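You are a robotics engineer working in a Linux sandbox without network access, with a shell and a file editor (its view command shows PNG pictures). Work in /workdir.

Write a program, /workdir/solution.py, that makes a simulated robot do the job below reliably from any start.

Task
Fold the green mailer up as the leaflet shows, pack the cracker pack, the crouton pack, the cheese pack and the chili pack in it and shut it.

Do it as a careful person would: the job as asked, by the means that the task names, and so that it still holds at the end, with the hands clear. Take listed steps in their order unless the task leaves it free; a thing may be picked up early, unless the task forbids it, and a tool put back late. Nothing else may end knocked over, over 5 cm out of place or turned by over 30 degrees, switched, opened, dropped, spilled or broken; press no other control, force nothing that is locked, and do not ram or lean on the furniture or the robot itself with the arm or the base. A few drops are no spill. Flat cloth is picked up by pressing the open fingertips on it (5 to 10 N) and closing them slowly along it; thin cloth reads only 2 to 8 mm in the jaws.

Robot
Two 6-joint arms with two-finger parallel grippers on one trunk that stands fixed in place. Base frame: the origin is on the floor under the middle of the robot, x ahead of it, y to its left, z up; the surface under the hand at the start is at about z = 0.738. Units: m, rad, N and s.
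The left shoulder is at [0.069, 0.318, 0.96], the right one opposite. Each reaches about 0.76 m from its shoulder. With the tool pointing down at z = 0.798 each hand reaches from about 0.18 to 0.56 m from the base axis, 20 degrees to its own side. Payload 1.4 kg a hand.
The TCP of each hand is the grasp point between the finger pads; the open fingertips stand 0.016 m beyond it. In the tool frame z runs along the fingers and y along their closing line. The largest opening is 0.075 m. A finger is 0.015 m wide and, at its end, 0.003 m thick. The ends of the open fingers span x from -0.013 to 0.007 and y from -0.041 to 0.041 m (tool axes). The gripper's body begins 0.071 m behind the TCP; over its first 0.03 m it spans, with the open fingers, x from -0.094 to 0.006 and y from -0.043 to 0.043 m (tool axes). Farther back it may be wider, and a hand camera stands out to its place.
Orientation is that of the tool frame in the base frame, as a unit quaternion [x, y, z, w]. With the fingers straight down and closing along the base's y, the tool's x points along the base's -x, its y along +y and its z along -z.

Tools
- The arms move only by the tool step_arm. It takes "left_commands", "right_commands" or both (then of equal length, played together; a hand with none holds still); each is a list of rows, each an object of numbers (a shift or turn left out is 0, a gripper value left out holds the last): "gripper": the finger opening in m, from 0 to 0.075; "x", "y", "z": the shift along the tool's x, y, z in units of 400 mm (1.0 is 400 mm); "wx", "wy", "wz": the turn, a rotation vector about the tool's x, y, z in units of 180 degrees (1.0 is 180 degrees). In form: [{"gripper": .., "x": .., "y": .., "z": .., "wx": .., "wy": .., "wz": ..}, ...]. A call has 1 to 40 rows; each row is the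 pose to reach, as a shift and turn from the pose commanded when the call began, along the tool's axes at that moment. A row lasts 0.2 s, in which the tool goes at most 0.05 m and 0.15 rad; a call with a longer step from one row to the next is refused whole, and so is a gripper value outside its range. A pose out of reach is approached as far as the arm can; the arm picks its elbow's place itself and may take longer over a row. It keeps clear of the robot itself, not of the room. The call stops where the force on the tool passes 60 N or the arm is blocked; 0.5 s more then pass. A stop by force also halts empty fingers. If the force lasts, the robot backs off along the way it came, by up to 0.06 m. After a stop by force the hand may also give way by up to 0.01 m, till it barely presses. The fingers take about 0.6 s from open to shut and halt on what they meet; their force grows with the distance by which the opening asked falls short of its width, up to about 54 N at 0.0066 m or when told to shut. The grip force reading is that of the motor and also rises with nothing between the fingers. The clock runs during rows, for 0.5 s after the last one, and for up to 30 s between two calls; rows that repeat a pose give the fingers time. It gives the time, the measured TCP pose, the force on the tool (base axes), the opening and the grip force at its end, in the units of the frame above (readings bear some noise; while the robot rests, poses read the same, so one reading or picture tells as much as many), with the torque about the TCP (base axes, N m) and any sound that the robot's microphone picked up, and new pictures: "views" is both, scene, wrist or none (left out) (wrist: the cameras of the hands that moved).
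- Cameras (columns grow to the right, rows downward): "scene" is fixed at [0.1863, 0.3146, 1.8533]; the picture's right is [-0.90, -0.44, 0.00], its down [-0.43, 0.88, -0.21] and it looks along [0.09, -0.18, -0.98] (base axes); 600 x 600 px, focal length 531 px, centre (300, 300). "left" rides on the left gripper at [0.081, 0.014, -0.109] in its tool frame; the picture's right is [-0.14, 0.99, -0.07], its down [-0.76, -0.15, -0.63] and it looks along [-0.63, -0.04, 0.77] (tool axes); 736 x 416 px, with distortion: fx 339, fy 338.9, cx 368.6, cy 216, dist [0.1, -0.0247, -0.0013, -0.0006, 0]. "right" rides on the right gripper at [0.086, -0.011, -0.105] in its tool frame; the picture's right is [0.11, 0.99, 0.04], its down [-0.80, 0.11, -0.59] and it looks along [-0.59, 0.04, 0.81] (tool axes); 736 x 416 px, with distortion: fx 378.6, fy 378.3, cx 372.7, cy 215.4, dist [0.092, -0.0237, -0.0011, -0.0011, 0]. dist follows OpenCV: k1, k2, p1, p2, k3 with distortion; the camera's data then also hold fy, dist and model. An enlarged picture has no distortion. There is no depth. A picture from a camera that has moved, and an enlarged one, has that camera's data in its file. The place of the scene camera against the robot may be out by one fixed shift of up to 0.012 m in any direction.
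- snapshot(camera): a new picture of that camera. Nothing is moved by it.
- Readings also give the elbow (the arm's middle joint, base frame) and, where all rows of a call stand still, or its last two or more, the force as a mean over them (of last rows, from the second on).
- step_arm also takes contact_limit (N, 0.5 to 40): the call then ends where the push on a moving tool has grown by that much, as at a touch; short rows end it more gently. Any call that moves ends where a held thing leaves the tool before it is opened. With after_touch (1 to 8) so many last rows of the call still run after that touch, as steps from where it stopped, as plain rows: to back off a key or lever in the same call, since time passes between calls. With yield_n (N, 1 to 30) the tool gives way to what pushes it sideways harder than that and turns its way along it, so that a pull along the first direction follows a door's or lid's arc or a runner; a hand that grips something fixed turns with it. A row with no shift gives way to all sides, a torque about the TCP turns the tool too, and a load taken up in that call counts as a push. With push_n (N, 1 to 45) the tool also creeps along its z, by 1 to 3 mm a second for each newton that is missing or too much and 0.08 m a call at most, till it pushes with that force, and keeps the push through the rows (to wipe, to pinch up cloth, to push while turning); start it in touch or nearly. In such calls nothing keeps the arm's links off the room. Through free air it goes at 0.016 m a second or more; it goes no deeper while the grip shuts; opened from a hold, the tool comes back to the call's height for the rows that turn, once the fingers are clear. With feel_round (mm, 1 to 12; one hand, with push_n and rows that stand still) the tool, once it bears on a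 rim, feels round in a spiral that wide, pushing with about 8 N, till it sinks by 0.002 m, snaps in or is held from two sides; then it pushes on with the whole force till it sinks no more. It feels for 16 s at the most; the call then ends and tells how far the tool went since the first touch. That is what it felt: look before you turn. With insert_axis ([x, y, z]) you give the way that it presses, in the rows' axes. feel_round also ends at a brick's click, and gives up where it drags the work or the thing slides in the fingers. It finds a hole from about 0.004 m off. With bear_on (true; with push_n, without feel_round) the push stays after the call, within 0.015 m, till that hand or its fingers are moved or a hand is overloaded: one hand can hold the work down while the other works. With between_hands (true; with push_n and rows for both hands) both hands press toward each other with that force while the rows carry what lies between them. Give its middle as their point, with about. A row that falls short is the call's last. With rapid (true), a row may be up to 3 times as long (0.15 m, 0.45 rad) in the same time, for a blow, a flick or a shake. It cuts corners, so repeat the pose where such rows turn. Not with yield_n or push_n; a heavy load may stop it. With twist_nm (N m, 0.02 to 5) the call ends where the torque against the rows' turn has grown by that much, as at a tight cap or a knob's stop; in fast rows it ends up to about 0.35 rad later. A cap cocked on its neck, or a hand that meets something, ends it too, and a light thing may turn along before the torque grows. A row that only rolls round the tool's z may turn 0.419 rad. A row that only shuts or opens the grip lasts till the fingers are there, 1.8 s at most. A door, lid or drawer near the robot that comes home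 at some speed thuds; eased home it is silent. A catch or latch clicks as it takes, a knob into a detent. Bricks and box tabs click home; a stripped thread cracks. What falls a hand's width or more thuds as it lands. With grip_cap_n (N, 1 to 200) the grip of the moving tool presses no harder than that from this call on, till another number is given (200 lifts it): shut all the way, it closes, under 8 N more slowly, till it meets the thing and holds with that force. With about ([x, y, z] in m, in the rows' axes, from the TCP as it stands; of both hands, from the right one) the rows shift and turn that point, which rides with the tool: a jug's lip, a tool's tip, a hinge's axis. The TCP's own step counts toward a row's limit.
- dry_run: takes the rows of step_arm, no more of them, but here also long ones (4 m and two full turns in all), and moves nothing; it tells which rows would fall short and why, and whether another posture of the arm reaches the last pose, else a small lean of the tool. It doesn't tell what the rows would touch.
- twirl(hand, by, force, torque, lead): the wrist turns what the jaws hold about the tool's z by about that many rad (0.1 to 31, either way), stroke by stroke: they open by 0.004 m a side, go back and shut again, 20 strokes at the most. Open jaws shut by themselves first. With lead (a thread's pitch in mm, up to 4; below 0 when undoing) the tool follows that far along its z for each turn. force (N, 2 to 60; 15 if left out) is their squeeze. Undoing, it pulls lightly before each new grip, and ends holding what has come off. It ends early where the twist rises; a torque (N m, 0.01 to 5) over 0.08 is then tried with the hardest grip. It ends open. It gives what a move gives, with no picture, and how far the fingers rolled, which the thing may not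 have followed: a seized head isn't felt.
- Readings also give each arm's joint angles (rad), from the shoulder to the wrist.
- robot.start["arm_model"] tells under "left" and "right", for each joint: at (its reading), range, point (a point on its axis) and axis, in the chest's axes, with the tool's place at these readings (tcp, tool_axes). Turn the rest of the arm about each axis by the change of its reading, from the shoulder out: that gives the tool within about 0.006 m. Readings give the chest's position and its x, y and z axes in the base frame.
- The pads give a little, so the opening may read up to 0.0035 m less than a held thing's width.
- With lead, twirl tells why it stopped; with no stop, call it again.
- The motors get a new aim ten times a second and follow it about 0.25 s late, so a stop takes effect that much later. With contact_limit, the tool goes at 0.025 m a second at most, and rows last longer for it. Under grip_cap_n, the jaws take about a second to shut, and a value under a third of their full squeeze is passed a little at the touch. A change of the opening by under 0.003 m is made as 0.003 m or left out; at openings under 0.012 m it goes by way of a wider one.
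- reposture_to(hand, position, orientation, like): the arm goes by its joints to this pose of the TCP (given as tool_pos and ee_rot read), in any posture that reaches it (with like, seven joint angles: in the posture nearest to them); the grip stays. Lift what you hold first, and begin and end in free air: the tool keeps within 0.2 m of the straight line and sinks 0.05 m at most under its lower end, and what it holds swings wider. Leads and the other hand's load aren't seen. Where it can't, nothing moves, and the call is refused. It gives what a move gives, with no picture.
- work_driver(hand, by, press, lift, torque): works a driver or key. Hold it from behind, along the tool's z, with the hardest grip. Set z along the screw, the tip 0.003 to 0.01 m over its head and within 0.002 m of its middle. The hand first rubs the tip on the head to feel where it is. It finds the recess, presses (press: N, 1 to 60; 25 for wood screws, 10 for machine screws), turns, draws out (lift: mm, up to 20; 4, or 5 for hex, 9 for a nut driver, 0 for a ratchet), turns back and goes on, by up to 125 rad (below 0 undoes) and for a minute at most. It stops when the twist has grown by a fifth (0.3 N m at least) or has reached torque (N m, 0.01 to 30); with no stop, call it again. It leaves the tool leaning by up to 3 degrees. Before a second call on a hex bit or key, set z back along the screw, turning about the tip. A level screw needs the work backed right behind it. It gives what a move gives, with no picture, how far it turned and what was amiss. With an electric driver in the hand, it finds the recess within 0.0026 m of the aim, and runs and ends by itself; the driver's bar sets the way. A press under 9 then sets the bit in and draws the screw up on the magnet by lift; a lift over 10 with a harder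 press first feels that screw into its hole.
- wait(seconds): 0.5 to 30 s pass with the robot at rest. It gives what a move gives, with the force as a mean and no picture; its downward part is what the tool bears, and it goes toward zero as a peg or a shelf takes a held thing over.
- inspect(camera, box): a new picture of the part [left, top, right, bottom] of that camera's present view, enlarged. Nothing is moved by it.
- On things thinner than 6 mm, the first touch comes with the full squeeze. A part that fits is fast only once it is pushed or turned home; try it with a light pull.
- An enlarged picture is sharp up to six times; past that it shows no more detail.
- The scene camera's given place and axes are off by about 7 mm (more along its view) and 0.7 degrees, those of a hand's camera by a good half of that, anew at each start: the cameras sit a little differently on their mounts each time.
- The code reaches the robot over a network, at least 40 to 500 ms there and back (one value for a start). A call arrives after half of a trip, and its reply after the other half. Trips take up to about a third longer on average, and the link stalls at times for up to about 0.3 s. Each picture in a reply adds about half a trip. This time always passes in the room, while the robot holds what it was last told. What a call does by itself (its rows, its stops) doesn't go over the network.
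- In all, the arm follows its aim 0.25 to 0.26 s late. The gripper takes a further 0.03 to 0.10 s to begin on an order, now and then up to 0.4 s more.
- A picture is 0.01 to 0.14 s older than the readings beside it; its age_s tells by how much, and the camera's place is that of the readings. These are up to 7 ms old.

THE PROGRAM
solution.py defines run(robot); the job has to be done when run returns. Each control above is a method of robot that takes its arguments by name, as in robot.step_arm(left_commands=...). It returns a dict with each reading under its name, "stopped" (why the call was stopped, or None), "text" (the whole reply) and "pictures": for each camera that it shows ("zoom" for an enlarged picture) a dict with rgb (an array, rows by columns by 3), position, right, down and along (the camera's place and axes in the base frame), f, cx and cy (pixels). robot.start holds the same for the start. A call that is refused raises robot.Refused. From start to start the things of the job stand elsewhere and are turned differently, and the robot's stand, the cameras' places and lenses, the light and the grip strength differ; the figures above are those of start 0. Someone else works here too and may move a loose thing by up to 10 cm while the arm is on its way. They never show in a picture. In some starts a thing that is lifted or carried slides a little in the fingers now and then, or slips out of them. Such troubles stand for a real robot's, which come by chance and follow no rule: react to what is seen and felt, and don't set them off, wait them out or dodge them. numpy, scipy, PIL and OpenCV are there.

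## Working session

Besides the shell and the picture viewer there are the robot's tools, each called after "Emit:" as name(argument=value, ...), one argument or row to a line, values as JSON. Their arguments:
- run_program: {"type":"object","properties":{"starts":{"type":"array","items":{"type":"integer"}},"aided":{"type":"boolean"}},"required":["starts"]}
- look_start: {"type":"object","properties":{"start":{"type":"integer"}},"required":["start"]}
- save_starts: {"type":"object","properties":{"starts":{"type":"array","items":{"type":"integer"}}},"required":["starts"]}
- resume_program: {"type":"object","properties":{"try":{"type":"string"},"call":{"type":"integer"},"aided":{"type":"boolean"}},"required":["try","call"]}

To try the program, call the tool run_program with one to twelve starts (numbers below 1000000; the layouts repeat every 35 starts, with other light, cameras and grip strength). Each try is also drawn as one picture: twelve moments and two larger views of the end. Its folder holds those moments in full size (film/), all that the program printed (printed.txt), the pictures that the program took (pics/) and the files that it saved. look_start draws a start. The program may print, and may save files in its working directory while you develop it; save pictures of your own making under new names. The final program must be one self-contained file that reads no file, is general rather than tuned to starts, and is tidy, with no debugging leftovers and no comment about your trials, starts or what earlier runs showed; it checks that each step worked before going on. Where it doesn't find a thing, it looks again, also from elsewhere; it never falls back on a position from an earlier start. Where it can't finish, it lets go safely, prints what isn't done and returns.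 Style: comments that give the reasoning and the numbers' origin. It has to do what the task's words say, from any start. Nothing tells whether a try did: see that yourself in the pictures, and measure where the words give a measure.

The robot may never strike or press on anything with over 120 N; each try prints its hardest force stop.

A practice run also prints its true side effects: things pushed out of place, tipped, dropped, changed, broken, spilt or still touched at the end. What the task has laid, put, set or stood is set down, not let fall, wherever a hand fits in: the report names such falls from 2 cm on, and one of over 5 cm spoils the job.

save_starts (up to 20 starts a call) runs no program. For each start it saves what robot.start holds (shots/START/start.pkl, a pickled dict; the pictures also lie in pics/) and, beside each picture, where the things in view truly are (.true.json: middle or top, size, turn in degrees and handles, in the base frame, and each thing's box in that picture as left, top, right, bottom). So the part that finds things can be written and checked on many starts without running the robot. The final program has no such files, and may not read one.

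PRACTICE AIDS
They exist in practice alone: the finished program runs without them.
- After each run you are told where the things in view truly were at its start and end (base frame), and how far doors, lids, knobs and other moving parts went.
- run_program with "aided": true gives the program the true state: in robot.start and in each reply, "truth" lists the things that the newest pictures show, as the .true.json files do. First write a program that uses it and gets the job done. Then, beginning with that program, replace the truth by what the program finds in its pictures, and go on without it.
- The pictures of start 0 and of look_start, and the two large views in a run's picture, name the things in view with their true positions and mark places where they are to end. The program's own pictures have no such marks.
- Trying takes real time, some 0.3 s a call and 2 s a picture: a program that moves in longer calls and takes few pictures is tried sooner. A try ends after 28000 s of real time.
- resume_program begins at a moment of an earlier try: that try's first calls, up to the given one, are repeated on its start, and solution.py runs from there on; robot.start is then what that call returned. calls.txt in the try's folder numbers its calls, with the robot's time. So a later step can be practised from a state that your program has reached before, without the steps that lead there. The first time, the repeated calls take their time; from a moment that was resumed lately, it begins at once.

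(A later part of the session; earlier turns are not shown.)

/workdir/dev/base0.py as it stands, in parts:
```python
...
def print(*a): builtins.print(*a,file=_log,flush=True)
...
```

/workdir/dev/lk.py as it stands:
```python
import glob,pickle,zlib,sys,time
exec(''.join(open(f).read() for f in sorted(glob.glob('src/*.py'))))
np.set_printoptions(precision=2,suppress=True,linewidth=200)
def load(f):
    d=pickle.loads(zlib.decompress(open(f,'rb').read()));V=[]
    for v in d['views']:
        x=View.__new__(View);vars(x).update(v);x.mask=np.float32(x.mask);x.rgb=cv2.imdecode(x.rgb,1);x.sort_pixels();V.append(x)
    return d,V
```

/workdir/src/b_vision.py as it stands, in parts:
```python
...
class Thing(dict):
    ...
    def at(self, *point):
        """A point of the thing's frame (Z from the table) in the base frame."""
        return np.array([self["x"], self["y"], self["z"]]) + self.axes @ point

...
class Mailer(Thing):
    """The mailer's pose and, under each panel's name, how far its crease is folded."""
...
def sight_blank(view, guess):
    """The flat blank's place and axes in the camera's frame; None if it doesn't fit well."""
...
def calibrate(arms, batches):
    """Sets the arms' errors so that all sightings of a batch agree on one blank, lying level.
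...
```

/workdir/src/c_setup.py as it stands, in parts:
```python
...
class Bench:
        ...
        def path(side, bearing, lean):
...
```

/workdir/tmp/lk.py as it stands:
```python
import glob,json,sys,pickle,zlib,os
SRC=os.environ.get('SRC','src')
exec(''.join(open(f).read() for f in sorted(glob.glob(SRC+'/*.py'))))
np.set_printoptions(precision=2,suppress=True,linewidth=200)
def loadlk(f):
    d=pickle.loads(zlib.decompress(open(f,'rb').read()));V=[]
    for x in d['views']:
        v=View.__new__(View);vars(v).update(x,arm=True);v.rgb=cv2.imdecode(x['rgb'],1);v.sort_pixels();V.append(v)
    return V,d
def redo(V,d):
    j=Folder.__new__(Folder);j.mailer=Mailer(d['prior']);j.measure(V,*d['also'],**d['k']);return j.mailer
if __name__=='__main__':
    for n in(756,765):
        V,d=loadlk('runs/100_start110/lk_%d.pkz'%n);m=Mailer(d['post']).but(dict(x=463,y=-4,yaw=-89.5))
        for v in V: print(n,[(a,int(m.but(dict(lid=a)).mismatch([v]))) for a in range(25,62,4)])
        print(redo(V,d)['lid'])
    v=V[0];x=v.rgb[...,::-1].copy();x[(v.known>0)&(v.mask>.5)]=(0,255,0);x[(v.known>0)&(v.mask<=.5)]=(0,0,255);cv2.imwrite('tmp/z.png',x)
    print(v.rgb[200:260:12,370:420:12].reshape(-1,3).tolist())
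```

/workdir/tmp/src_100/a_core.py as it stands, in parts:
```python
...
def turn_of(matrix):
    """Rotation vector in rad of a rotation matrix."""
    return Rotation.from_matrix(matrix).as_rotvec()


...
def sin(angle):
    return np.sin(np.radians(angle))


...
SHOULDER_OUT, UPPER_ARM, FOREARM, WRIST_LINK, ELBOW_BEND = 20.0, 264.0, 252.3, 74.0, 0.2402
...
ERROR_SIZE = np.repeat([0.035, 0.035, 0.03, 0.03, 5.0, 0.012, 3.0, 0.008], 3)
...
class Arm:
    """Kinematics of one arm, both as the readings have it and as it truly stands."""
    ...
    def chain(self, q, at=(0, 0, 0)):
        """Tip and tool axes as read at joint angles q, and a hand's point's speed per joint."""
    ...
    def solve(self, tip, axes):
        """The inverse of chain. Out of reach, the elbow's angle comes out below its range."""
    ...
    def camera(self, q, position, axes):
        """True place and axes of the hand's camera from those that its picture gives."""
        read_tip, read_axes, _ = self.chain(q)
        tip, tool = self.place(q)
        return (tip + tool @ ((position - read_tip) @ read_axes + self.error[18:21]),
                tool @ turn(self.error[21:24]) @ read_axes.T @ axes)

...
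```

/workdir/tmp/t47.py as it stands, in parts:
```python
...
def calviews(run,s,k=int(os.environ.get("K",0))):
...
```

```bash
cd /workdir && cat tmp/t47.py && cat tmp/t48.py && cat dev/build.py && cat dev/full.py | head -120
```

```text
import sys,time;sys.path.insert(0,'tmp')
from off import *
np.set_printoptions(precision=1)
def calviews(run,s,k=int(os.environ.get("K",0))):
    r='runs/%s_start%s'%(run,s);st=pickle.load(open('shots/%s/start.pkl'%s,'rb'))
    class R: start=st
    g=Rig(R);views=[]
    for side,a in g.arms.items():
        tip,ax,_=a.chain(a.read);F=pics(r,a.name);_,p,Rm=cam(F[0]);rel=((p-tip)@ax,ax.T@Rm)
        for f in F[1+8*k:9+8*k]:
            j,p,Rm=cam(f);ax=Rm@rel[1].T;a.read=a.solve(p-ax@rel[0],ax);j['rgb']=cv2.imread(f)[...,::-1];views.append(View(j,a))
    f=pics(r,'scene')[1];j=cam(f)[0];j['rgb']=cv2.imread(f)[...,::-1];v=View(j);m=find_blank(v,738).fitted([v],STANCE)
    return g,views,m
if __name__=='__main__':
  for s in sys.argv[2:]:
    g,views,m=calviews(sys.argv[1],s)
    for _ in range(3):
        S=[(v,sight_blank(v,m)) for v in views];batch=[(v,*s) for v,s in S if s];m=calibrate(list(g.arms.values()),[batch]);print(len(batch),{k:round(float(x),1) for k,x in m.items()})
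        print(np.array([np.linalg.norm(m.local(v.position+v.axes@s[0])) if s else -1 for v,s in S]))
    print(np.array([np.degrees(np.linalg.norm(turn_of(m.axes.T@v.axes@s[1]))) if s else -1 for v,s in S]))
    for a in g.arms.values(): print(a.error/ERROR_SIZE)
import sys;sys.path.insert(0,'tmp')
from t47 import *
for k in(0,1):
    g,views,m=calviews('100','111',k)
    for _ in range(2):
        S=[(v,sight_blank(v,m)) for v in views];batch=[(v,*s) for v,s in S if s];m=calibrate(list(g.arms.values()),[batch])
    ims=[]
    for v,s in S[8:]:
        print(np.degrees(v.given[0]).round(),(v.position+v.axes@s[0]-m.at(0,0,0)),np.degrees(turn_of(v.axes@s[1]@m.axes.T)))
        dr=m.draw(v);x=v.rgb[...,::-1].copy();x[(dr==1)&(v.mask<.5)&(v.known>0)]=(0,0,255);x[(dr==0)&(v.mask>.5)&(v.known>0)]=(255,0,0);ims.append(cv2.resize(x,None,fx=.5,fy=.5,interpolation=3))
    if k==0: cv2.imwrite('tmp/z.png',np.vstack([np.hstack(ims[:4]),np.hstack(ims[4:])]))
import sys,glob,base64,zlib,pickle,os
# build.py final | build.py exp [runprefix[,runprefix] checkpoint]
src=''.join(open(f).read() for f in sorted(glob.glob('src/*.py')))
if sys.argv[1]!='final':
    st=[]
    if len(sys.argv)>2:
        for f in [f for r in sys.argv[2].split(',') for c in sys.argv[3].split(',') for f in sorted(glob.glob('runs/%s/ck_%s.pkl'%(r if 'start' in r else r+'*',c)))]:
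            b=open(f,'rb').read();st.append((f.split('ck_')[1][:-4],base64.b64encode(zlib.compress(b)).decode()));print(f.split('/')[1],st[-1][0],pickle.loads(b)[0],end='; ')
    src+='STATE=%r\nCK=None\n%s\n'%(st,os.environ.get('X',''))+open('dev/hook.py').read()+open('dev/%s.py'%sys.argv[1]).read()
open('solution.py','w').write(src.rstrip()+'\n');compile(src,'solution.py','exec')
def main(job):
    if not DRY: trace(job,globals().get('ZOOMS',()))
    init=Table.__init__;k=[0]
    def TB(self,views,blank):
        k[0]+=1
        open('tb_%d.pkz'%k[0],'wb').write(zlib.compress(pickle.dumps(dict(blank=dict(blank),T=dict(PX.T),views=[dict(lens=x.lens,position=x.position,axes=x.axes,arm=bool(x.arm),free=np.uint8(x.free),rgb=cv2.imencode('.png',x.rgb)[1]) for x in views]))))
        init(self,views,blank);log('TABLE',[np.array([p[k] for k in('x','y','yaw','length','width')]).round() for p in self.packs])
    if not DRY: Table.__init__=TB
    S=[('survey',job.survey),('laid',job.lay_out),('beL',partial(job.back_ear,LEFT)),('beR',partial(job.back_ear,RIGHT)),('fw',job.front_wall)]
    S+=[(n+'LR'[s>0],partial(f,s)) for n,f in(('fe',job.front_ear),('ls',job.lift_side)) for s in(LEFT,RIGHT)]
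    S+=[('lw',job.left_wall),('tray',job.right_wall),('packed',job.pack_up),('shut',job.shut)]
    first=[n for n,_ in S].index(CK)+1 if CK else 0
    for n,f in S[first:]:
        t=time.time();f();check(job,n);log('REAL',n,round(time.time()-t))
        if n=='survey': tablemap(job,job.workplace())
        if n=='packed': packs(job)
        if n in(globals().get('LAST'),globals().get('LASTS',{}).get(CK)): break
SEQ={'lid':[46,66,90,90],'tuck flap':[30,90,90]}
```

```bash
cd /workdir && time python3 tmp/t48.py; cat tmp/off.py; python3 - <<'E'
import pickle
st=pickle.load(open('shots/111/start.pkl','rb'))
import pprint;pprint.pprint(st['arm_model']['right'],width=160)
E
```

```text
[  56.   57.   35.   67.    8. -100.] [ 9.5 -3.3 -0.9] [ 0.  -0.2 -0.3]
[  51.   28.   90.   30.    1. -100.] [-1.4  0.4  0.2] [0.1 0.1 0.1]
[ 70.  46.  81.  20.  32. -66.] [-1.4  1.1 -0. ] [ 0.1  0.  -0. ]
[53. 63. 33. 63. -8. 12.] [13.1 -0.5  0.7] [-0.3 -0.3 -0.5]
[ 37.  61.  29.  80. -40.  39.] [15.2 -2.2  1.3] [-0.1  0.1 -0.7]
[ 46.  49.  59.  53. -34.  56.] [-3.9  1.2 -1. ] [-0.2  0.1  0.2]
[ 44.  31.  95.  25. -30.  63.] [-1.1  1.1 -0.7] [0. 0. 0.]
[ 35. -27. 123.  58. -19. -33.] [-3.7 -3.6  2.2] [-0.1 -0.   0.2]
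[ 55.  52.  41.  60.   5. -96.] [ 5.4 -0.8 -0.6] [-0.1 -0.1 -0.2]
[ 52.  31.  87.  31. -10. -65.] [-1.9  2.  -0.4] [ 0.4  0.2 -0. ]
[ 70.  43.  85.  15.  30. -61.] [-0.6  1.1 -0.1] [-0.  0. -0.]
[71. 58. 37. 65. 12. -6.] [ 0.4 -0.3 -0.1] [-0.  -0.   0.1]
[ 49.  53.  63.  33. -33.  41.] [-1.5  0.7  2.3] [-0.6  0.1 -0.1]
[ 36.  56.  37.  72. -43.  42.] [13.7 -1.5  0.1] [ 0.4 -0.2 -0.5]
[ 43.  27. 100.  20. -32.  68.] [-2.2 -0.2 -2.3] [ 0.2 -0.1  0.1]
[ 35. -25. 121.  54. -21. -28.] [-1.8 -2.5  1.5] [-0.   0.1  0.1]
import sys,time;sys.path.insert(0,'tmp')
from lk import *
def pics(r,name): return sorted(glob.glob(r+'/pics/*_%s.png'%name),key=lambda f:int(f.split('/')[-1].split('_')[0]))
def cam(f):
    j=json.load(open(f[:-4]+'.json'));return j,1000*np.array(j['position']),Rotation.from_matrix(np.array([j['right'],j['down'],j['along']]).T).as_matrix()
def viewer(r,side,ck='tray'):
    n,d=pickle.load(open(r+'/ck_%s.pkl'%ck,'rb'));a=Arm(side);s=d['arms'][side][2];a.error=s['error'];a.width=75
    tip,ax,_=a.chain(s['read']);want=tip+ax@CAMERA;ray=ax@(-.6,0,.8)
    k=sum(1 for l in open(r+'/calls.txt') if l.split() and l.split()[0].isdigit() and int(l.split()[0])<=n and 'snapshot' in l)
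    allp=sorted(glob.glob(r+'/pics/*.png'),key=lambda f:int(f.split('/')[-1].split('_')[0]))[:k+3]
    f=[f for f in allp if a.name in f][-1];_,p,R=cam(f);rel=((p-tip)@ax,ax.T@R)
    def view(f):
        j,p,R=cam(f);ax=R@rel[1].T;a.read=a.solve(p-ax@rel[0],ax);j['rgb']=cv2.imread(f)[...,::-1];return View(j,a)
    return view,Mailer(d['mailer'][2]),a,rel
if __name__=='__main__':
    r='runs/100_start114';view,m,a,rel=viewer(r,-1);print(rel[0])
    for f in pics(r,'left')[-16:-8]:
        v=view(f);print(f[-12:],np.degrees(a.read).round(),[np.array([p[k] for k in('x','y','yaw','length','width')]).round() for z in(0,-8) for p in packs_in(v,m['z']+z)])
{'at': [0.8676, 0.49148, 0.0, 1.31022, 1.33378, 1.56661, 0.87458],
 'axis': [[0.0, 0.0, 1.0],
          [-0.7628, 0.6467, 0.0],
          [0.0, 0.0, 0.0],
          [-0.7628, 0.6467, 0.0],
          [-0.7628, 0.6467, 0.0],
          [-0.6467, -0.7627, -0.0061],
          [0.0008, 0.0074, -1.0]],
 'point': [[0.06, -0.3, -0.0409],
           [0.0729, -0.2847, 0.0],
           [0.0729, -0.2847, 0.0],
           [0.1535, -0.1897, 0.2328],
           [0.3166, 0.0027, 0.2351],
           [0.3425, 0.0331, 0.1613],
           [0.3169, 0.0033, 0.1258]],
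 'range': [[-2.58309, 3.01942], [-1.53589, 2.05949], [0.0, 0.0], [0.03491, 3.05433], [-1.53589, 1.53589], [0.03491, 3.10669], [-2.05949, 2.05949]],
 'slides': [False, False, False, False, False, False, False],
 'tcp': [0.273, 0.0045, -0.0052],
 'tool_axes': [[-1.0, 0.0069, -0.0008], [0.0069, 1.0, 0.0074], [0.0008, 0.0074, -1.0]]}
real	0m20.483s
user	0m20.143s
sys	0m0.364s
```

```bash
cd /workdir; ls shots/111 shots/111/pics; python3 -c "
import json
j=json.load(open('shots/111/pics/000_scene.true.json'))
for t in (j if isinstance(j,list) else j['things'])[:30]: print(str(t)[:260])
"
```

```text
shots/111:
pics
start.pkl

shots/111/pics:
000_left.json
000_left.png
000_left.true.json
000_right.json
000_right.png
000_right.true.json
000_scene.json
000_scene.png
000_scene.true.json
{'name': 'green mailer', 'centre': [0.36, 0.224, 0.745], 'size': [0.206, 0.128, 0.003], 'yaw': -65.0, 'tilt': 0, 'foot_top_z': [0.744, 0.747], 'box': [253, 285, 352, 341]}
{'name': 'cracker pack', 'centre': [0.341, 0.625, 0.753], 'size': [0.078, 0.05, 0.018], 'yaw': -138.0, 'tilt': 0, 'foot_top_z': [0.744, 0.762], 'box': [291, 233, 326, 250]}
{'name': 'green mailer inside', 'top': [0.364, 0.225, 0.747], 'size': [0.162, 0.101], 'yaw': -65.0}
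{'name': 'crouton pack', 'centre': [0.45, -0.117, 0.753], 'size': [0.078, 0.05, 0.018], 'yaw': 95.0, 'tilt': 0, 'foot_top_z': [0.744, 0.762], 'box': [318, 401, 363, 454]}
{'name': 'cheese pack', 'centre': [0.394, 0.522, 0.752], 'size': [0.061, 0.043, 0.017], 'yaw': 158.0, 'tilt': 0, 'foot_top_z': [0.744, 0.761], 'box': [311, 247, 341, 263]}
{'name': 'chili pack', 'centre': [0.35, -0.047, 0.752], 'size': [0.054, 0.037, 0.017], 'yaw': -174.0, 'tilt': 0, 'foot_top_z': [0.744, 0.761], 'box': [247, 376, 289, 402]}
{'name': 'green mailer right front ear', 'centre': [0.33, 0.067, 0.745], 'handles': [[0.343, 0.048, 0.745]], 'moves': 'turns', 'axis': [-0.9, -0.43, 0.0], 'pivot': [0.316, 0.092, 0.745], 'now': -0.0, 'shut_open': [90.0, 0.0], 'box': [246, 339, 290, 363]}
{'name': 'green mailer left inner wall', 'centre': [0.273, 0.408, 0.745], 'handles': [[0.263, 0.429, 0.745]], 'moves': 'turns', 'axis': [0.9, 0.43, 0.0], 'pivot': [0.286, 0.38, 0.745], 'now': 0.0, 'shut_open': [90.0, 0.0], 'box': [241, 265, 299, 281]}
{'name': 'green mailer left wall top', 'centre': [0.288, 0.377, 0.745], 'moves': 'turns', 'axis': [0.9, 0.43, 0.0], 'pivot': [0.289, 0.374, 0.745], 'now': 0.0, 'shut_open': [90.0, 0.0], 'box': [246, 274, 300, 281]}
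{'name': 'green mailer right wall top', 'centre': [0.432, 0.07, 0.745], 'moves': 'turns', 'axis': [-0.9, -0.43, 0.0], 'pivot': [0.431, 0.073, 0.745], 'now': 0.0, 'shut_open': [90.0, 0.0], 'box': [295, 345, 368, 361]}
{'name': 'green mailer right inner wall', 'centre': [0.447, 0.039, 0.745], 'handles': [[0.457, 0.018, 0.745]], 'moves': 'turns', 'axis': [-0.9, -0.43, 0.0], 'pivot': [0.434, 0.067, 0.745], 'now': 0.0, 'shut_open': [90.0, 0.0], 'box': [297, 347, 385, 382]}
{'name': 'green mailer right outer wall', 'centre': [0.418, 0.102, 0.745], 'moves': 'turns', 'axis': [-0.9, -0.43, 0.0], 'pivot': [0.404, 0.13, 0.745], 'now': 0.0, 'shut_open': [90.0, 0.0], 'box': [282, 328, 369, 360]}
{'name': 'green mailer left outer wall', 'centre': [0.302, 0.346, 0.745], 'moves': 'turns', 'axis': [0.9, 0.43, 0.0], 'pivot': [0.316, 0.317, 0.745], 'now': 0.0, 'shut_open': [90.0, 0.0], 'box': [245, 274, 311, 293]}
{'name': 'green mailer left back ear', 'centre': [0.39, 0.38, 0.745], 'handles': [[0.377, 0.4, 0.745]], 'moves': 'turns', 'axis': [0.9, 0.43, 0.0], 'pivot': [0.404, 0.355, 0.745], 'now': 0.0, 'shut_open': [90.0, 0.0], 'box': [305, 273, 339, 285]}
{'name': 'green mailer front wall', 'centre': [0.274, 0.183, 0.745], 'moves': 'turns', 'axis': [-0.43, 0.9, 0.0], 'pivot': [0.302, 0.196, 0.745], 'now': 0.0, 'shut_open': [90.0, 0.0], 'box': [222, 293, 281, 346]}
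{'name': 'green mailer left front ear', 'centre': [0.22, 0.3, 0.745], 'handles': [[0.214, 0.323, 0.745]], 'moves': 'turns', 'axis': [0.9, 0.43, 0.0], 'pivot': [0.23, 0.273, 0.745], 'now': -0.0, 'shut_open': [90.0, 0.0], 'box': [221, 283, 251, 297]}
```

```bash
cd /workdir && cat > tmp/t49.py <<'E'
import sys;sys.path.insert(0,'tmp')
from t47 import *
np.set_printoptions(precision=1,suppress=True,linewidth=200,floatmode='fixed',sign=' ')
def truth(s):
    j=json.load(open('shots/%s/pics/000_scene.true.json'%s));t=[t for t in (j if isinstance(j,list) else j['things']) if t['name']=='green mailer'][0]
    return Mailer(x=1000*t['centre'][0],y=1000*t['centre'][1],z=1000*t['foot_top_z'][0],yaw=t['yaw'])
out={}
for s,ks in (('111',(0,1)),('114',(0,)),('118',(0,))):
  T=truth(s)
  for k in ks:
    g,views,m=calviews('100',s,k)
    for _ in range(2):
        S=[(v,sight_blank(v,m)) for v in views];batch=[(v,*s) for v,s in S if s];m=calibrate(list(g.arms.values()),[batch])
    for v,place,axes in batch:
        out.setdefault((s,v.arm.side),[]).append((v.given,place,axes,dict(T)))
pickle.dump(out,open('tmp/cal3.pkl','wb'))
for (s,side),L in out.items():
    a=Arm(side);print(s,side)
    for (q,pos,ax),place,axes,T in L:
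        T=Mailer(T);Rc=T.axes@axes.T;pc=T.at(0,0,0)-Rc@place
        tip,tool,_=a.chain(q);Rt=Rc@ax.T@tool;tt=pc-Rt@((pos-tip)@tool)
        f=lambda v:' '.join('%5.1f'%x for x in v)
        print(' '.join('%4.0f'%x for x in np.degrees(q)),'| tip',' '.join('%4.0f'%x for x in tip),'| dtip',f(tt-tip),'| drot',f(np.degrees(turn_of(Rt@tool.T))),'| dq',f(np.degrees(a.solve(tt,Rt)-q)))
E
python3 tmp/t49.py
```

```text
111 -1
  -7  -10  127   43   11  -91 | tip  352  185  931 | dtip  -1.4   2.5  -0.5 | drot   0.6  -0.2  -0.8 | dq   0.3  -0.2   0.1   0.2  -0.2   1.3
   5   40   84   64   18  -61 | tip  437  239  842 | dtip   1.0  -0.5   2.2 | drot  -0.4  -0.7  -1.1 | dq  -0.0  -0.0  -0.4   0.2   0.3   1.2
 -24   -3  117   69  -26   27 | tip  286  305  952 | dtip   0.4   0.9   2.2 | drot   0.3   1.3  -0.8 | dq   0.3   0.6  -1.0   1.1   0.3   1.2
 -46   12  150   18  -54   43 | tip  300  289  846 | dtip   1.9   3.5   1.9 | drot   1.5   1.2  -0.2 | dq   0.9   0.2  -0.4   0.5  -0.2   1.9
 -36   46   80   82  -34   62 | tip  405  216  877 | dtip   1.7   0.2   3.8 | drot   0.5   1.2  -0.5 | dq   0.1   0.5  -1.5   1.7  -0.1   0.8
  31    9   98   81   10   87 | tip  290  451  949 | dtip   2.8  -3.0   3.6 | drot  -0.7   0.7  -1.2 | dq  -0.7   1.1  -2.0   2.0   0.2   0.6
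  -4  -29  163   15   -1   91 | tip  307  330  847 | dtip  -1.6  -0.5  -3.6 | drot   0.5   1.0  -0.8 | dq  -0.2   1.0  -0.0   0.1  -0.1   0.7
 -11   -6  116   62   -1   -5 | tip  290  255  937 | dtip  -1.4   0.4   1.7 | drot  -0.1   0.6  -1.3 | dq   0.1   0.2  -0.6   0.9   0.4   1.3
  -8   -8  125   43   12  -92 | tip  360  178  937 | dtip  -2.2   1.9  -0.5 | drot   0.5  -0.2  -1.1 | dq   0.3  -0.3   0.2   0.2  -0.1   1.5
   4   34   75   80   13  -66 | tip  428  246  918 | dtip   0.6  -0.7   3.0 | drot  -0.4  -0.6  -1.1 | dq  -0.1  -0.1  -0.6   0.3   0.2   1.1
 -52   18  100   78  -39   31 | tip  319  181  967 | dtip   0.3   3.0   1.1 | drot   1.1   0.8  -0.3 | dq   0.3   0.2   0.0   0.7  -0.2   0.7
 -12   13  117   50   -7   42 | tip  338  293  852 | dtip   0.2  -0.1   1.7 | drot  -0.1   1.2  -1.4 | dq   0.0   0.6  -1.1   1.5   0.3   1.4
  31   -4  128   47   19   78 | tip  301  424  878 | dtip   0.1  -4.6   1.1 | drot  -0.6   0.8  -1.1 | dq  -0.8   0.5  -0.8   1.5   0.2   0.4
  -5  -28  161   16   -1   90 | tip  314  326  854 | dtip  -0.9  -1.1  -2.9 | drot   0.8   1.1  -1.0 | dq  -0.5   1.1  -0.3   0.4  -0.4   0.8
  17   36   86   73   14  110 | tip  403  399  836 | dtip   2.6  -3.7   2.5 | drot  -0.3   0.5  -1.2 | dq  -0.7   0.8  -1.8   1.7   0.0   0.6
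 -12   -5  113   64   -0   -3 | tip  295  250  944 | dtip  -1.0   1.8   1.3 | drot  -0.2   0.7  -1.2 | dq   0.5   0.3  -0.6   0.9   0.5   1.6
111 1
  56   57   35   67    8 -100 | tip  447  147  933 | dtip  -2.1  -9.1 -11.0 | drot  -7.4  -0.2   4.3 | dq   0.4   5.4  -8.7   8.5   2.7  -5.2
  51   28   90   30    1 -100 | tip  430   86  918 | dtip   8.9  -9.1 -13.3 | drot  -7.1  -0.8   3.2 | dq  -0.6   3.5  -3.9   5.2   2.6  -5.8
  70   46   81   20   32  -66 | tip  367  161  856 | dtip  16.5 -11.5  -8.4 | drot  -9.1  -1.7   2.6 | dq  -1.4   3.1  -3.3   4.3   2.1  -7.0
  53   63   33   63   -8   12 | tip  365  164  858 | dtip  -5.2 -15.9 -12.7 | drot  -5.9  -0.1   4.8 | dq   0.6   5.6  -9.2   8.9   2.1  -5.2
  37   61   29   80  -40   39 | tip  372  109  950 | dtip -14.6  -5.6 -12.5 | drot  -3.6  -0.2   4.5 | dq   1.4   5.6  -9.7   8.9   2.5  -4.4
  46   49   59   53  -34   56 | tip  320  163  908 | dtip   7.4 -10.3 -14.4 | drot  -4.2  -1.0   3.4 | dq  -0.5   5.9  -9.9   9.3   2.4  -5.7
  44   31   95   25  -30   63 | tip  314  119  894 | dtip   8.2  -7.6 -16.3 | drot  -4.8  -1.2   3.1 | dq  -0.4   4.2  -6.1   7.2   2.2  -5.8
  35  -27  123   58  -19  -33 | tip  229 -137  987 | dtip   5.3  -6.1 -12.3 | drot  -5.1   0.1   3.5 | dq   0.7   3.9  -0.9   1.5   2.6  -4.5
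  55   52   41   60    5  -96 | tip  452  151  943 | dtip   3.0 -10.4 -12.9 | drot  -7.1  -0.4   3.8 | dq  -0.2   4.5  -6.7   7.2   2.4  -5.5
  52   31   87   31  -10  -65 | tip  386  101  892 | dtip  10.0 -12.0 -11.6 | drot  -6.6  -1.3   3.5 | dq  -0.6   3.6  -4.8   6.5   2.6  -6.0
  70   43   85   15   30  -61 | tip  363  167  865 | dtip  17.4 -12.1  -9.7 | drot  -8.9  -1.8   2.3 | dq  -1.5   3.1  -3.4   4.5   1.7  -6.9
  71   58   37   65   12   -6 | tip  271  198  892 | dtip  17.1 -17.3  -9.0 | drot  -7.4  -1.6   4.0 | dq  -1.1   8.2 -14.0  10.8   2.2  -6.2
  49   53   63   33  -33   41 | tip  329  204  868 | dtip  11.4 -11.9 -21.4 | drot  -3.8  -1.8   3.0 | dq  -1.0   4.9  -7.1   7.2   1.5  -6.3
  36   56   37   72  -43   42 | tip  382  112  963 | dtip  -9.0  -4.6 -12.6 | drot  -3.8  -0.3   3.8 | dq   1.0   6.7 -12.0  10.4   2.6  -4.5
  43   27  100   20  -32   68 | tip  315  120  915 | dtip  10.8  -7.5 -17.2 | drot  -4.7  -1.3   2.6 | dq  -0.8   4.1  -5.9   7.1   2.0  -6.0
  35  -25  121   54  -21  -28 | tip  239 -116 1000 | dtip   5.9  -6.2 -14.4 | drot  -5.2  -0.3   3.2 | dq   0.6   3.7  -0.8   1.5   2.6  -4.7
114 -1
 -17   -5  144    8   16  -78 | tip  342  119  871 | dtip  10.3   6.5 -30.2 | drot   4.7   6.1  -0.1 | dq   0.5   9.8  -6.2   4.0  -2.1   1.9
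 -47   49   68   77  -26  -63 | tip  353   50  835 | dtip   9.3  26.1  -0.6 | drot   7.2   4.2  -1.1 | dq   2.2   6.1  -7.6   8.3  -2.9   2.8
   7   48   73   77   37  -58 | tip  447  207  882 | dtip  -4.6  -8.2  -4.8 | drot   1.0   6.6  -1.6 | dq  -1.7   5.3  -7.1   7.8  -1.5  -0.8
  28   18  128   42   48   -5 | tip  316  279  855 | dtip  11.2 -21.9  -4.0 | drot  -1.1   6.2  -1.3 | dq  -5.8   4.1  -4.0   1.0  -0.9  -6.9
 -51   23  134   14  -54   54 | tip  359  198  843 | dtip  22.6  16.6  -5.9 | drot   8.1   3.8  -0.0 | dq   4.8   5.4  -3.6  -0.4  -1.9   8.8
   3  -12  149   19   17  110 | tip  359  303  852 | dtip  -2.5  -7.9 -27.1 | drot   2.5   6.7  -0.3 | dq  -4.0   8.4  -2.9   0.5  -3.8  -2.6
   0   27   82   69    9  111 | tip  478  314  913 | dtip -10.6  -4.6 -12.0 | drot   2.2   6.8  -0.8 | dq  -1.6   4.9  -4.9   6.7  -2.1  -0.8
 -20   -6  116   63    1    6 | tip  279  223  938 | dtip   1.7   7.4 -10.5 | drot   4.8   6.2  -0.9 | dq  -0.1   7.5  -3.9   3.8  -2.3   0.9
114 1
  47   29   82   47    7 -102 | tip  448   24  932 | dtip  -0.6   3.8   3.6 | drot  -0.6  -0.8   0.4 | dq   0.7   0.4  -1.1   0.7   1.0  -0.0
  38   56   42   67  -14  -86 | tip  499   38  878 | dtip   2.0   2.1   3.0 | drot  -0.6  -1.0   0.3 | dq   0.4   0.6  -1.8   0.7   1.1  -0.1
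  63   31  109    7   32  -66 | tip  383   47  854 | dtip   0.2   1.3   4.5 | drot  -0.8  -1.1   0.2 | dq   0.4  -0.0  -0.4   0.2   1.3  -0.7
  57   60   34   76   10   27 | tip  340  116  874 | dtip   0.6  -0.4  -0.6 | drot  -0.9  -1.7   0.5 | dq   0.6  -0.5   1.1  -0.8   1.9  -0.2
  40   34   71   68  -26   51 | tip  314   54  948 | dtip  -1.1  -1.2  -2.3 | drot  -1.3  -1.7   0.5 | dq   0.7  -0.7   0.7  -0.5   2.0  -0.0
  35   16  116   20  -31   60 | tip  313   26  894 | dtip  -1.3  -2.2  -3.4 | drot  -1.0  -1.5  -0.0 | dq   0.5  -0.8   1.2  -0.9   1.7  -0.4
  30   70   45   51  -53   61 | tip  434  115  847 | dtip  -2.9  -1.2  -5.5 | drot  -1.2  -1.6   0.1 | dq   0.3  -1.8   3.8  -2.5   1.8  -0.3
  34  -24  121   57  -16  -29 | tip  244 -143  983 | dtip   1.6  -1.9   5.1 | drot  -0.7  -1.4   0.0 | dq   0.5  -0.5  -0.8   0.6   1.4  -0.2
118 -1
 -24   -3  128   22    2  -99 | tip  392  100  921 | dtip  -3.0  -5.6  19.8 | drot  -2.1  -5.2  -0.3 | dq  -1.3  -4.9   3.2  -3.9  -0.7  -0.7
 -16   49   58   75    3  -78 | tip  483  128  863 | dtip   9.3  -4.6   3.1 | drot  -2.4  -4.8   0.1 | dq   0.2  -4.0   6.4  -7.7   1.0   0.1
  32   33   98   70   51  -20 | tip  385  325  914 | dtip  -7.0  10.5  -2.7 | drot   2.4  -7.0   0.7 | dq   2.6  -3.7   5.2  -5.7   1.1   3.7
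 -51   28   96   59  -53   40 | tip  401  141  947 | dtip -12.7 -15.2  -4.0 | drot  -3.5  -2.3   0.8 | dq  -2.8   0.2  -0.3   0.6   0.6  -5.9
 -37    1  135   18  -31   59 | tip  386  211  895 | dtip  -9.5 -16.3  12.2 | drot  -2.6  -3.5  -0.3 | dq  -4.1  -3.2   1.3  -0.4  -2.0  -3.8
   5   45   53   80    8  109 | tip  540  357  914 | dtip   5.5   0.9   6.7 | drot  -0.2  -5.6   0.0 | dq   0.3  -6.0   9.5  -9.0   0.7   0.3
   7   -8  124   37    9  111 | tip  415  358  941 | dtip  -6.3  -2.3  19.6 | drot   0.5  -6.0  -0.3 | dq   0.0  -7.1   4.4  -3.4   0.5   0.2
 -15  -11  117   58    0   -0 | tip  300  237  950 | dtip   1.9 -11.7  10.6 | drot  -2.0  -5.3  -0.1 | dq  -2.3  -4.6   2.0  -3.0  -0.3  -2.2
118 1
  39   30   86   31    1 -100 | tip  509    9  921 | dtip  -2.6  -3.6 -16.1 | drot  -0.1   1.8  -3.7 | dq   0.3   1.6   0.1  -0.1   1.2   4.0
  38   45   50   65   -5  -75 | tip  498    6  936 | dtip  -5.3  -0.1 -10.6 | drot  -1.4   1.6  -4.0 | dq   0.8   1.9  -1.5   1.3   1.6   4.5
  66   62   44   61   44  -57 | tip  412  115  891 | dtip   5.3  -7.1 -17.8 | drot   0.4  -1.5  -2.7 | dq  -0.6   1.5   1.9  -2.6   1.6   2.4
  68   35   82   41   37  -51 | tip  361   83  923 | dtip   5.3  -4.6 -15.6 | drot  -0.0  -0.7  -3.3 | dq  -0.5   2.6  -0.4  -0.6   1.6   3.0
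  25   33   86   42  -39   43 | tip  402   14  921 | dtip   9.7   5.1  -8.9 | drot  -2.0   3.7  -3.0 | dq   0.2   3.8  -4.6   2.6   1.2   3.7
  35   71   31   55  -42   63 | tip  446  149  873 | dtip  11.8   1.5 -12.6 | drot  -3.0   3.8  -2.8 | dq  -0.4   9.8 -17.6  10.7   1.1   2.9
  53   57   51   48   11   72 | tip  405  174  839 | dtip  16.9  -7.1 -13.5 | drot  -1.0   0.9  -3.7 | dq  -1.5   4.3  -5.6   3.0   0.7   2.1
  31  -24  121   54  -15  -24 | tip  263 -148  989 | dtip  -0.9   6.5  -6.4 | drot  -0.7   2.3  -4.2 | dq   2.2   2.0  -0.3  -0.8   2.6   6.1
```

```bash
cd /workdir && cat > tmp/t50.py <<'E'
import sys;sys.path.insert(0,'tmp')
from t47 import *
np.set_printoptions(precision=1,suppress=True,linewidth=200,floatmode='fixed',sign=' ')
D=pickle.load(open('tmp/cal3.pkl','rb'))
def fit(key,extra,n,size,wide=1,show=False):
    L=D[key];a=Arm(key[1]);base=Arm.slack
    def gaps(v):
        a.error=v[:24]*ERROR_SIZE*wide;e=v[24:]*size;rows=[v]
        for (q,pos,ax),place,axes,T in L:
            T=Mailer(T);dq,dp=extra(q,e,a);a.slack=lambda q:base(a,q)+dq
            p,R=a.camera(q,pos,ax);rows.append(np.r_[p+dp+R@place-T.at(0,0,0),turn_of(R@axes@T.axes.T)/.0035])
        return np.concatenate(rows)
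    r=least_squares(gaps,np.zeros(24+n),method='lm');res=r.fun[24+n:].reshape(-1,6)
    print(key,'cost %.0f prior %.0f'%(2*r.cost,r.x@r.x),np.linalg.norm(res[:,:3],axis=1),'extra',r.x[24:])
    if show: print(np.degrees(a.error[:12]),a.error[12:15],np.degrees(a.error[15:18]),a.error[18:21],np.degrees(a.error[21:]))
M={'none':(lambda q,e,a:(0,0),0,1),
'gain':(lambda q,e,a:(e*(q-np.radians([0,30,90,50,0,0])),0),6,.05),
'elbow2':(lambda q,e,a:(np.r_[0,e,0,0]*(q[2]-1.5)**2,0),3,.05),
'invsin q':(lambda q,e,a:(e/np.sin(q[2]-ELBOW_BEND),0),6,.02),
'invsin p':(lambda q,e,a:(0,e/np.sin(q[2]-ELBOW_BEND)),3,5),
}
if __name__=='__main__':
  for key in (('111',1),('118',1)):
    print('wide');fit(key,*M['none'],wide=5,show=True)
    for k,m in M.items(): print(k);fit(key,*m,show=k=='none')
E
time python3 tmp/t50.py
```

```text
wide
('111', 1) cost 745 prior 3 [  8.8   3.0   2.1  11.9  10.7   6.9   3.2   6.5   3.7   5.8   3.5   3.6   7.2   6.1   5.6   5.2] extra []
[ 0.3 -0.9  0.6  6.3  2.6 -4.7  0.0  3.4 -1.9 -8.1  4.5  3.5] [13.1  3.0 -2.4] [ 1.3 -1.0  0.0] [-3.2  0.8 11.0] [-0.3  0.3 -0.3]
none
('111', 1) cost 807 prior 54 [  8.8   2.8   2.3  11.9  11.2   7.0   3.7   6.6   3.7   5.5   3.6   3.3   7.2   6.5   5.9   5.5] extra []
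[ 0.2 -0.7  0.3  6.4  2.5 -4.8 -0.0  2.6 -3.0 -5.2  1.8  1.1] [12.0  3.3 -3.5] [ 0.7 -0.7  0.0] [-2.7  0.7  9.4] [-0.2  0.2 -0.3]
gain
('111', 1) cost 694 prior 51 [  8.2   3.6   3.2  10.4  10.7   6.4   3.9   3.5   3.8   4.0   3.5   4.6   6.7   6.2   6.3   2.7] extra [-0.4 -0.6 -0.6 -0.3 -0.6  0.0]
elbow2
('111', 1) cost 738 prior 50 [  8.3   3.6   2.4  10.8  11.1   6.6   3.2   4.7   3.6   6.3   3.4   4.3   6.8   6.6   5.7   3.0] extra [-1.4  2.3 -0.7]
invsin q
('111', 1) cost 218 prior 48 [ 1.0  0.2  1.3  4.6  0.8  2.6  2.0  0.9  0.7  2.1  1.0  6.8  3.3  4.2  2.0  0.8] extra [ 0.6 -1.7  3.2 -1.4  0.1  0.3]
invsin p
('111', 1) cost 268 prior 52 [ 1.1  0.4  1.9  3.9  1.0  2.9  2.1  2.0  0.9  1.9  1.8  8.0  3.5  4.5  2.2  1.7] extra [-1.5  0.0 -0.1]
wide
('118', 1) cost 24 prior 2 [ 0.5  1.2  1.0  1.2  1.8  1.0  1.5  0.7] extra []
[ 0.3  0.5  1.3  1.5  0.4  4.4 -0.0  1.5 -3.7  3.9  1.7  2.8] [ 8.5 -3.1 -2.9] [ 0.1 -1.7  0.0] [-7.4  3.9  8.5] [ 0.2  0.1  0.0]
none
('118', 1) cost 53 prior 25 [ 1.0  1.6  0.9  1.5  2.1  0.7  1.5  0.9] extra []
[ 0.1  0.6  0.6  1.5  0.4  4.2  0.0  0.9 -1.2  0.3 -0.5  0.8] [ 7.4 -1.7 -1.9] [-0.2 -1.3  0.0] [-6.8  3.9  7.2] [ 0.2 -0.0  0.0]
gain
('118', 1) cost 47 prior 20 [ 0.7  1.4  0.7  1.0  1.8  0.8  1.4  1.0] extra [-0.1  0.1  0.0  0.1  0.1 -0.0]
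elbow2
('118', 1) cost 52 prior 25 [ 0.9  1.6  0.8  1.4  2.1  0.7  1.5  0.9] extra [ 0.1 -0.1  0.1]
invsin q
('118', 1) cost 52 prior 25 [ 0.9  1.5  0.8  1.5  2.0  0.6  1.5  1.0] extra [-0.0  0.1 -0.1  0.1 -0.0 -0.1]
invsin p
('118', 1) cost 52 prior 25 [ 0.9  1.7  1.1  1.6  1.8  0.3  1.5  1.0] extra [ 0.0 -0.1 -0.1]
real	0m10.129s
user	0m10.098s
sys	0m0.055s
```

```bash
cd /workdir && cat > tmp/t51.py <<'E'
import sys;sys.path.insert(0,'tmp')
from t50 import *
def J6(a,q):
    t,R,_=a.chain(q);C=[]
    for d in np.eye(6)*1e-5:
        t2,R2,_=a.chain(q+d);C.append(np.r_[t2-t,turn_of(R2@R.T)]/1e-5)
    return np.array(C).T
def mk(kind):
    def f(q,e,a):
        dq=np.linalg.solve(J6(a,q),np.r_[e[:3]*20,0,0,0]);cap=.12*np.exp(e[3]*.5)
        if kind=='inf': return dq*min(1,cap/(np.abs(dq).max()+1e-9)),0
        if kind=='two': return dq*min(1,cap/(np.linalg.norm(dq)+1e-9)),0
        if kind=='infp': return 0,e[:3]*20*min(1,cap/(np.abs(dq).max()+1e-9))
        if kind=='clip': return np.clip(dq,-cap,cap),0
        if kind=='soft': return dq/np.hypot(1,np.abs(dq).max()/cap),0
        if kind=='tanh': n=np.abs(dq).max()/cap+1e-9;return dq*np.tanh(n)/n,0
    return f
if __name__=='__main__':
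  np.set_printoptions(precision=2)
  for k in('inf','two','infp','clip','soft','tanh'): print(k);fit(('111',1),mk(k),4,1,show=True)
E
time python3 tmp/t51.py; ls runs | grep -E "^(098|100)_"
```

```text
inf
('111', 1) cost 129 prior 28 [ 1.41  0.76  0.66  1.41  1.73  1.82  1.22  0.87  1.02  1.34  1.22  1.77  3.54  0.99  1.53  0.84] extra [ 1.66  0.13  0.07  1.40]
[ 0.30 -0.57  2.26  3.58  2.18 -4.61  0.00  1.26 -1.59 -1.27  0.50  0.16] [-11.85   7.14  -2.25] [-0.12 -0.80  0.04] [-1.06  1.37 -1.11] [-0.17  0.17 -0.31]
two
('111', 1) cost 135 prior 30 [ 1.58  0.67  0.75  1.45  1.88  2.23  1.24  0.76  1.15  1.34  1.32  1.81  3.59  0.98  1.48  0.78] extra [ 1.69  0.15  0.07  1.93]
[ 0.31 -0.57  2.35  3.50  2.18 -4.59 -0.00  1.28 -1.58 -1.15  0.57  0.17] [-12.06   7.00  -2.36] [-0.10 -0.84  0.04] [-1.07  1.40 -1.41] [-0.17  0.17 -0.31]
infp
('111', 1) cost 135 prior 29 [ 1.17  0.69  0.62  1.52  1.68  1.87  1.48  2.07  1.02  1.20  1.07  2.54  3.43  0.78  1.60  1.79] extra [ 1.63  0.12  0.11  1.36]
[ 0.36 -0.41  2.09  3.87  1.98 -4.48  0.00  1.57 -1.91 -1.59  1.30  0.90] [-12.10   4.39  -3.13] [ 0.10 -0.98  0.04] [-1.17  1.10  0.63] [-0.25  0.17 -0.29]
clip
('111', 1) cost 638 prior 36 [  8.56   3.05   3.23  10.31   9.78   4.75   3.14   3.16   3.42   4.77   3.71   3.45   6.81   7.36   5.89   2.86] extra [ 0.62  0.60  0.16  2.81]
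[ 0.25 -0.18  0.52  5.28  2.26 -4.52 -0.00  1.80 -0.32 -3.35  0.60  1.05] [ 4.42 -3.88 -6.75] [ 0.66 -1.05  0.15] [-1.35  0.86  3.31] [-0.12  0.11 -0.34]
soft
('111', 1) cost 178 prior 42 [ 1.75  0.98  0.93  3.18  1.61  3.37  2.02  1.07  0.62  0.99  1.00  3.08  4.72  1.33  0.87  1.19] extra [ 1.99 -0.05  0.05  2.03]
[ 0.20 -0.70  2.00  4.03  2.21 -4.73 -0.00  1.18 -1.65 -1.87  0.50  0.27] [-14.71  11.68  -5.72] [-0.16 -0.73  0.02] [-1.60  1.67 -3.44] [-0.15  0.18 -0.33]
tanh
('111', 1) cost 170 prior 40 [ 1.70  0.93  0.81  2.96  1.41  3.21  2.04  0.99  0.63  1.02  0.89  3.04  4.58  1.27  0.87  1.16] extra [ 1.95 -0.02  0.06  1.76]
[ 0.20 -0.67  2.07  3.97  2.21 -4.74 -0.00  1.20 -1.69 -1.82  0.56  0.29] [-14.28  11.14  -5.51] [-0.12 -0.75  0.02] [-1.58  1.63 -3.27] [-0.15  0.18 -0.33]
098_start105
098_start107
098_start108
098_start70
098_start71
098_start78
098_start79
098_start81
098_start85
098_start86
098_start88
098_start89
100_start106
100_start109
100_start110
100_start111
100_start112
100_start114
100_start115
100_start117
100_start118
100_start122
100_start123
100_start85
real	0m52.207s
user	0m51.209s
sys	0m0.157s
```

Emit:
save_starts(
  starts=[105,107,108,70,71,78,79,81,85,86,88,89,106,109,110,112,115,117,122,123],
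)

```text
shots/105: start.pkl, pics/000_scene.true.json, pics/000_right.true.json, pics/000_left.true.json
shots/107: start.pkl, pics/000_scene.true.json, pics/000_right.true.json, pics/000_left.true.json
shots/108: start.pkl, pics/000_scene.true.json, pics/000_right.true.json, pics/000_left.true.json
shots/70: start.pkl, pics/000_scene.true.json, pics/000_right.true.json, pics/000_left.true.json
shots/71: start.pkl, pics/000_scene.true.json, pics/000_right.true.json, pics/000_left.true.json
shots/78: start.pkl, pics/000_scene.true.json, pics/000_right.true.json, pics/000_left.true.json
shots/79: start.pkl, pics/000_scene.true.json, pics/000_right.true.json, pics/000_left.true.json
shots/81: start.pkl, pics/000_scene.true.json, pics/000_right.true.json, pics/000_left.true.json
shots/85: start.pkl, pics/000_scene.true.json, pics/000_right.true.json, pics/000_left.true.json
shots/86: start.pkl, pics/000_scene.true.json, pics/000_right.true.json, pics/000_left.true.json
shots/88: start.pkl, pics/000_scene.true.json, pics/000_right.true.json, pics/000_left.true.json
shots/89: start.pkl, pics/000_scene.true.json, pics/000_right.true.json, pics/000_left.true.json
shots/106: start.pkl, pics/000_scene.true.json, pics/000_right.true.json, pics/000_left.true.json
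shots/109: start.pkl, pics/000_scene.true.json, pics/000_right.true.json, pics/000_left.true.json
shots/110: start.pkl, pics/000_scene.true.json, pics/000_right.true.json, pics/000_left.true.json
shots/112: start.pkl, pics/000_scene.true.json, pics/000_right.true.json, pics/000_left.true.json
shots/115: start.pkl, pics/000_scene.true.json, pics/000_right.true.json, pics/000_left.true.json
shots/117: start.pkl, pics/000_scene.true.json, pics/000_right.true.json, pics/000_left.true.json
shots/122: start.pkl, pics/000_scene.true.json, pics/000_right.true.json, pics/000_left.true.json
shots/123: start.pkl, pics/000_scene.true.json, pics/000_right.true.json, pics/000_left.true.json
```

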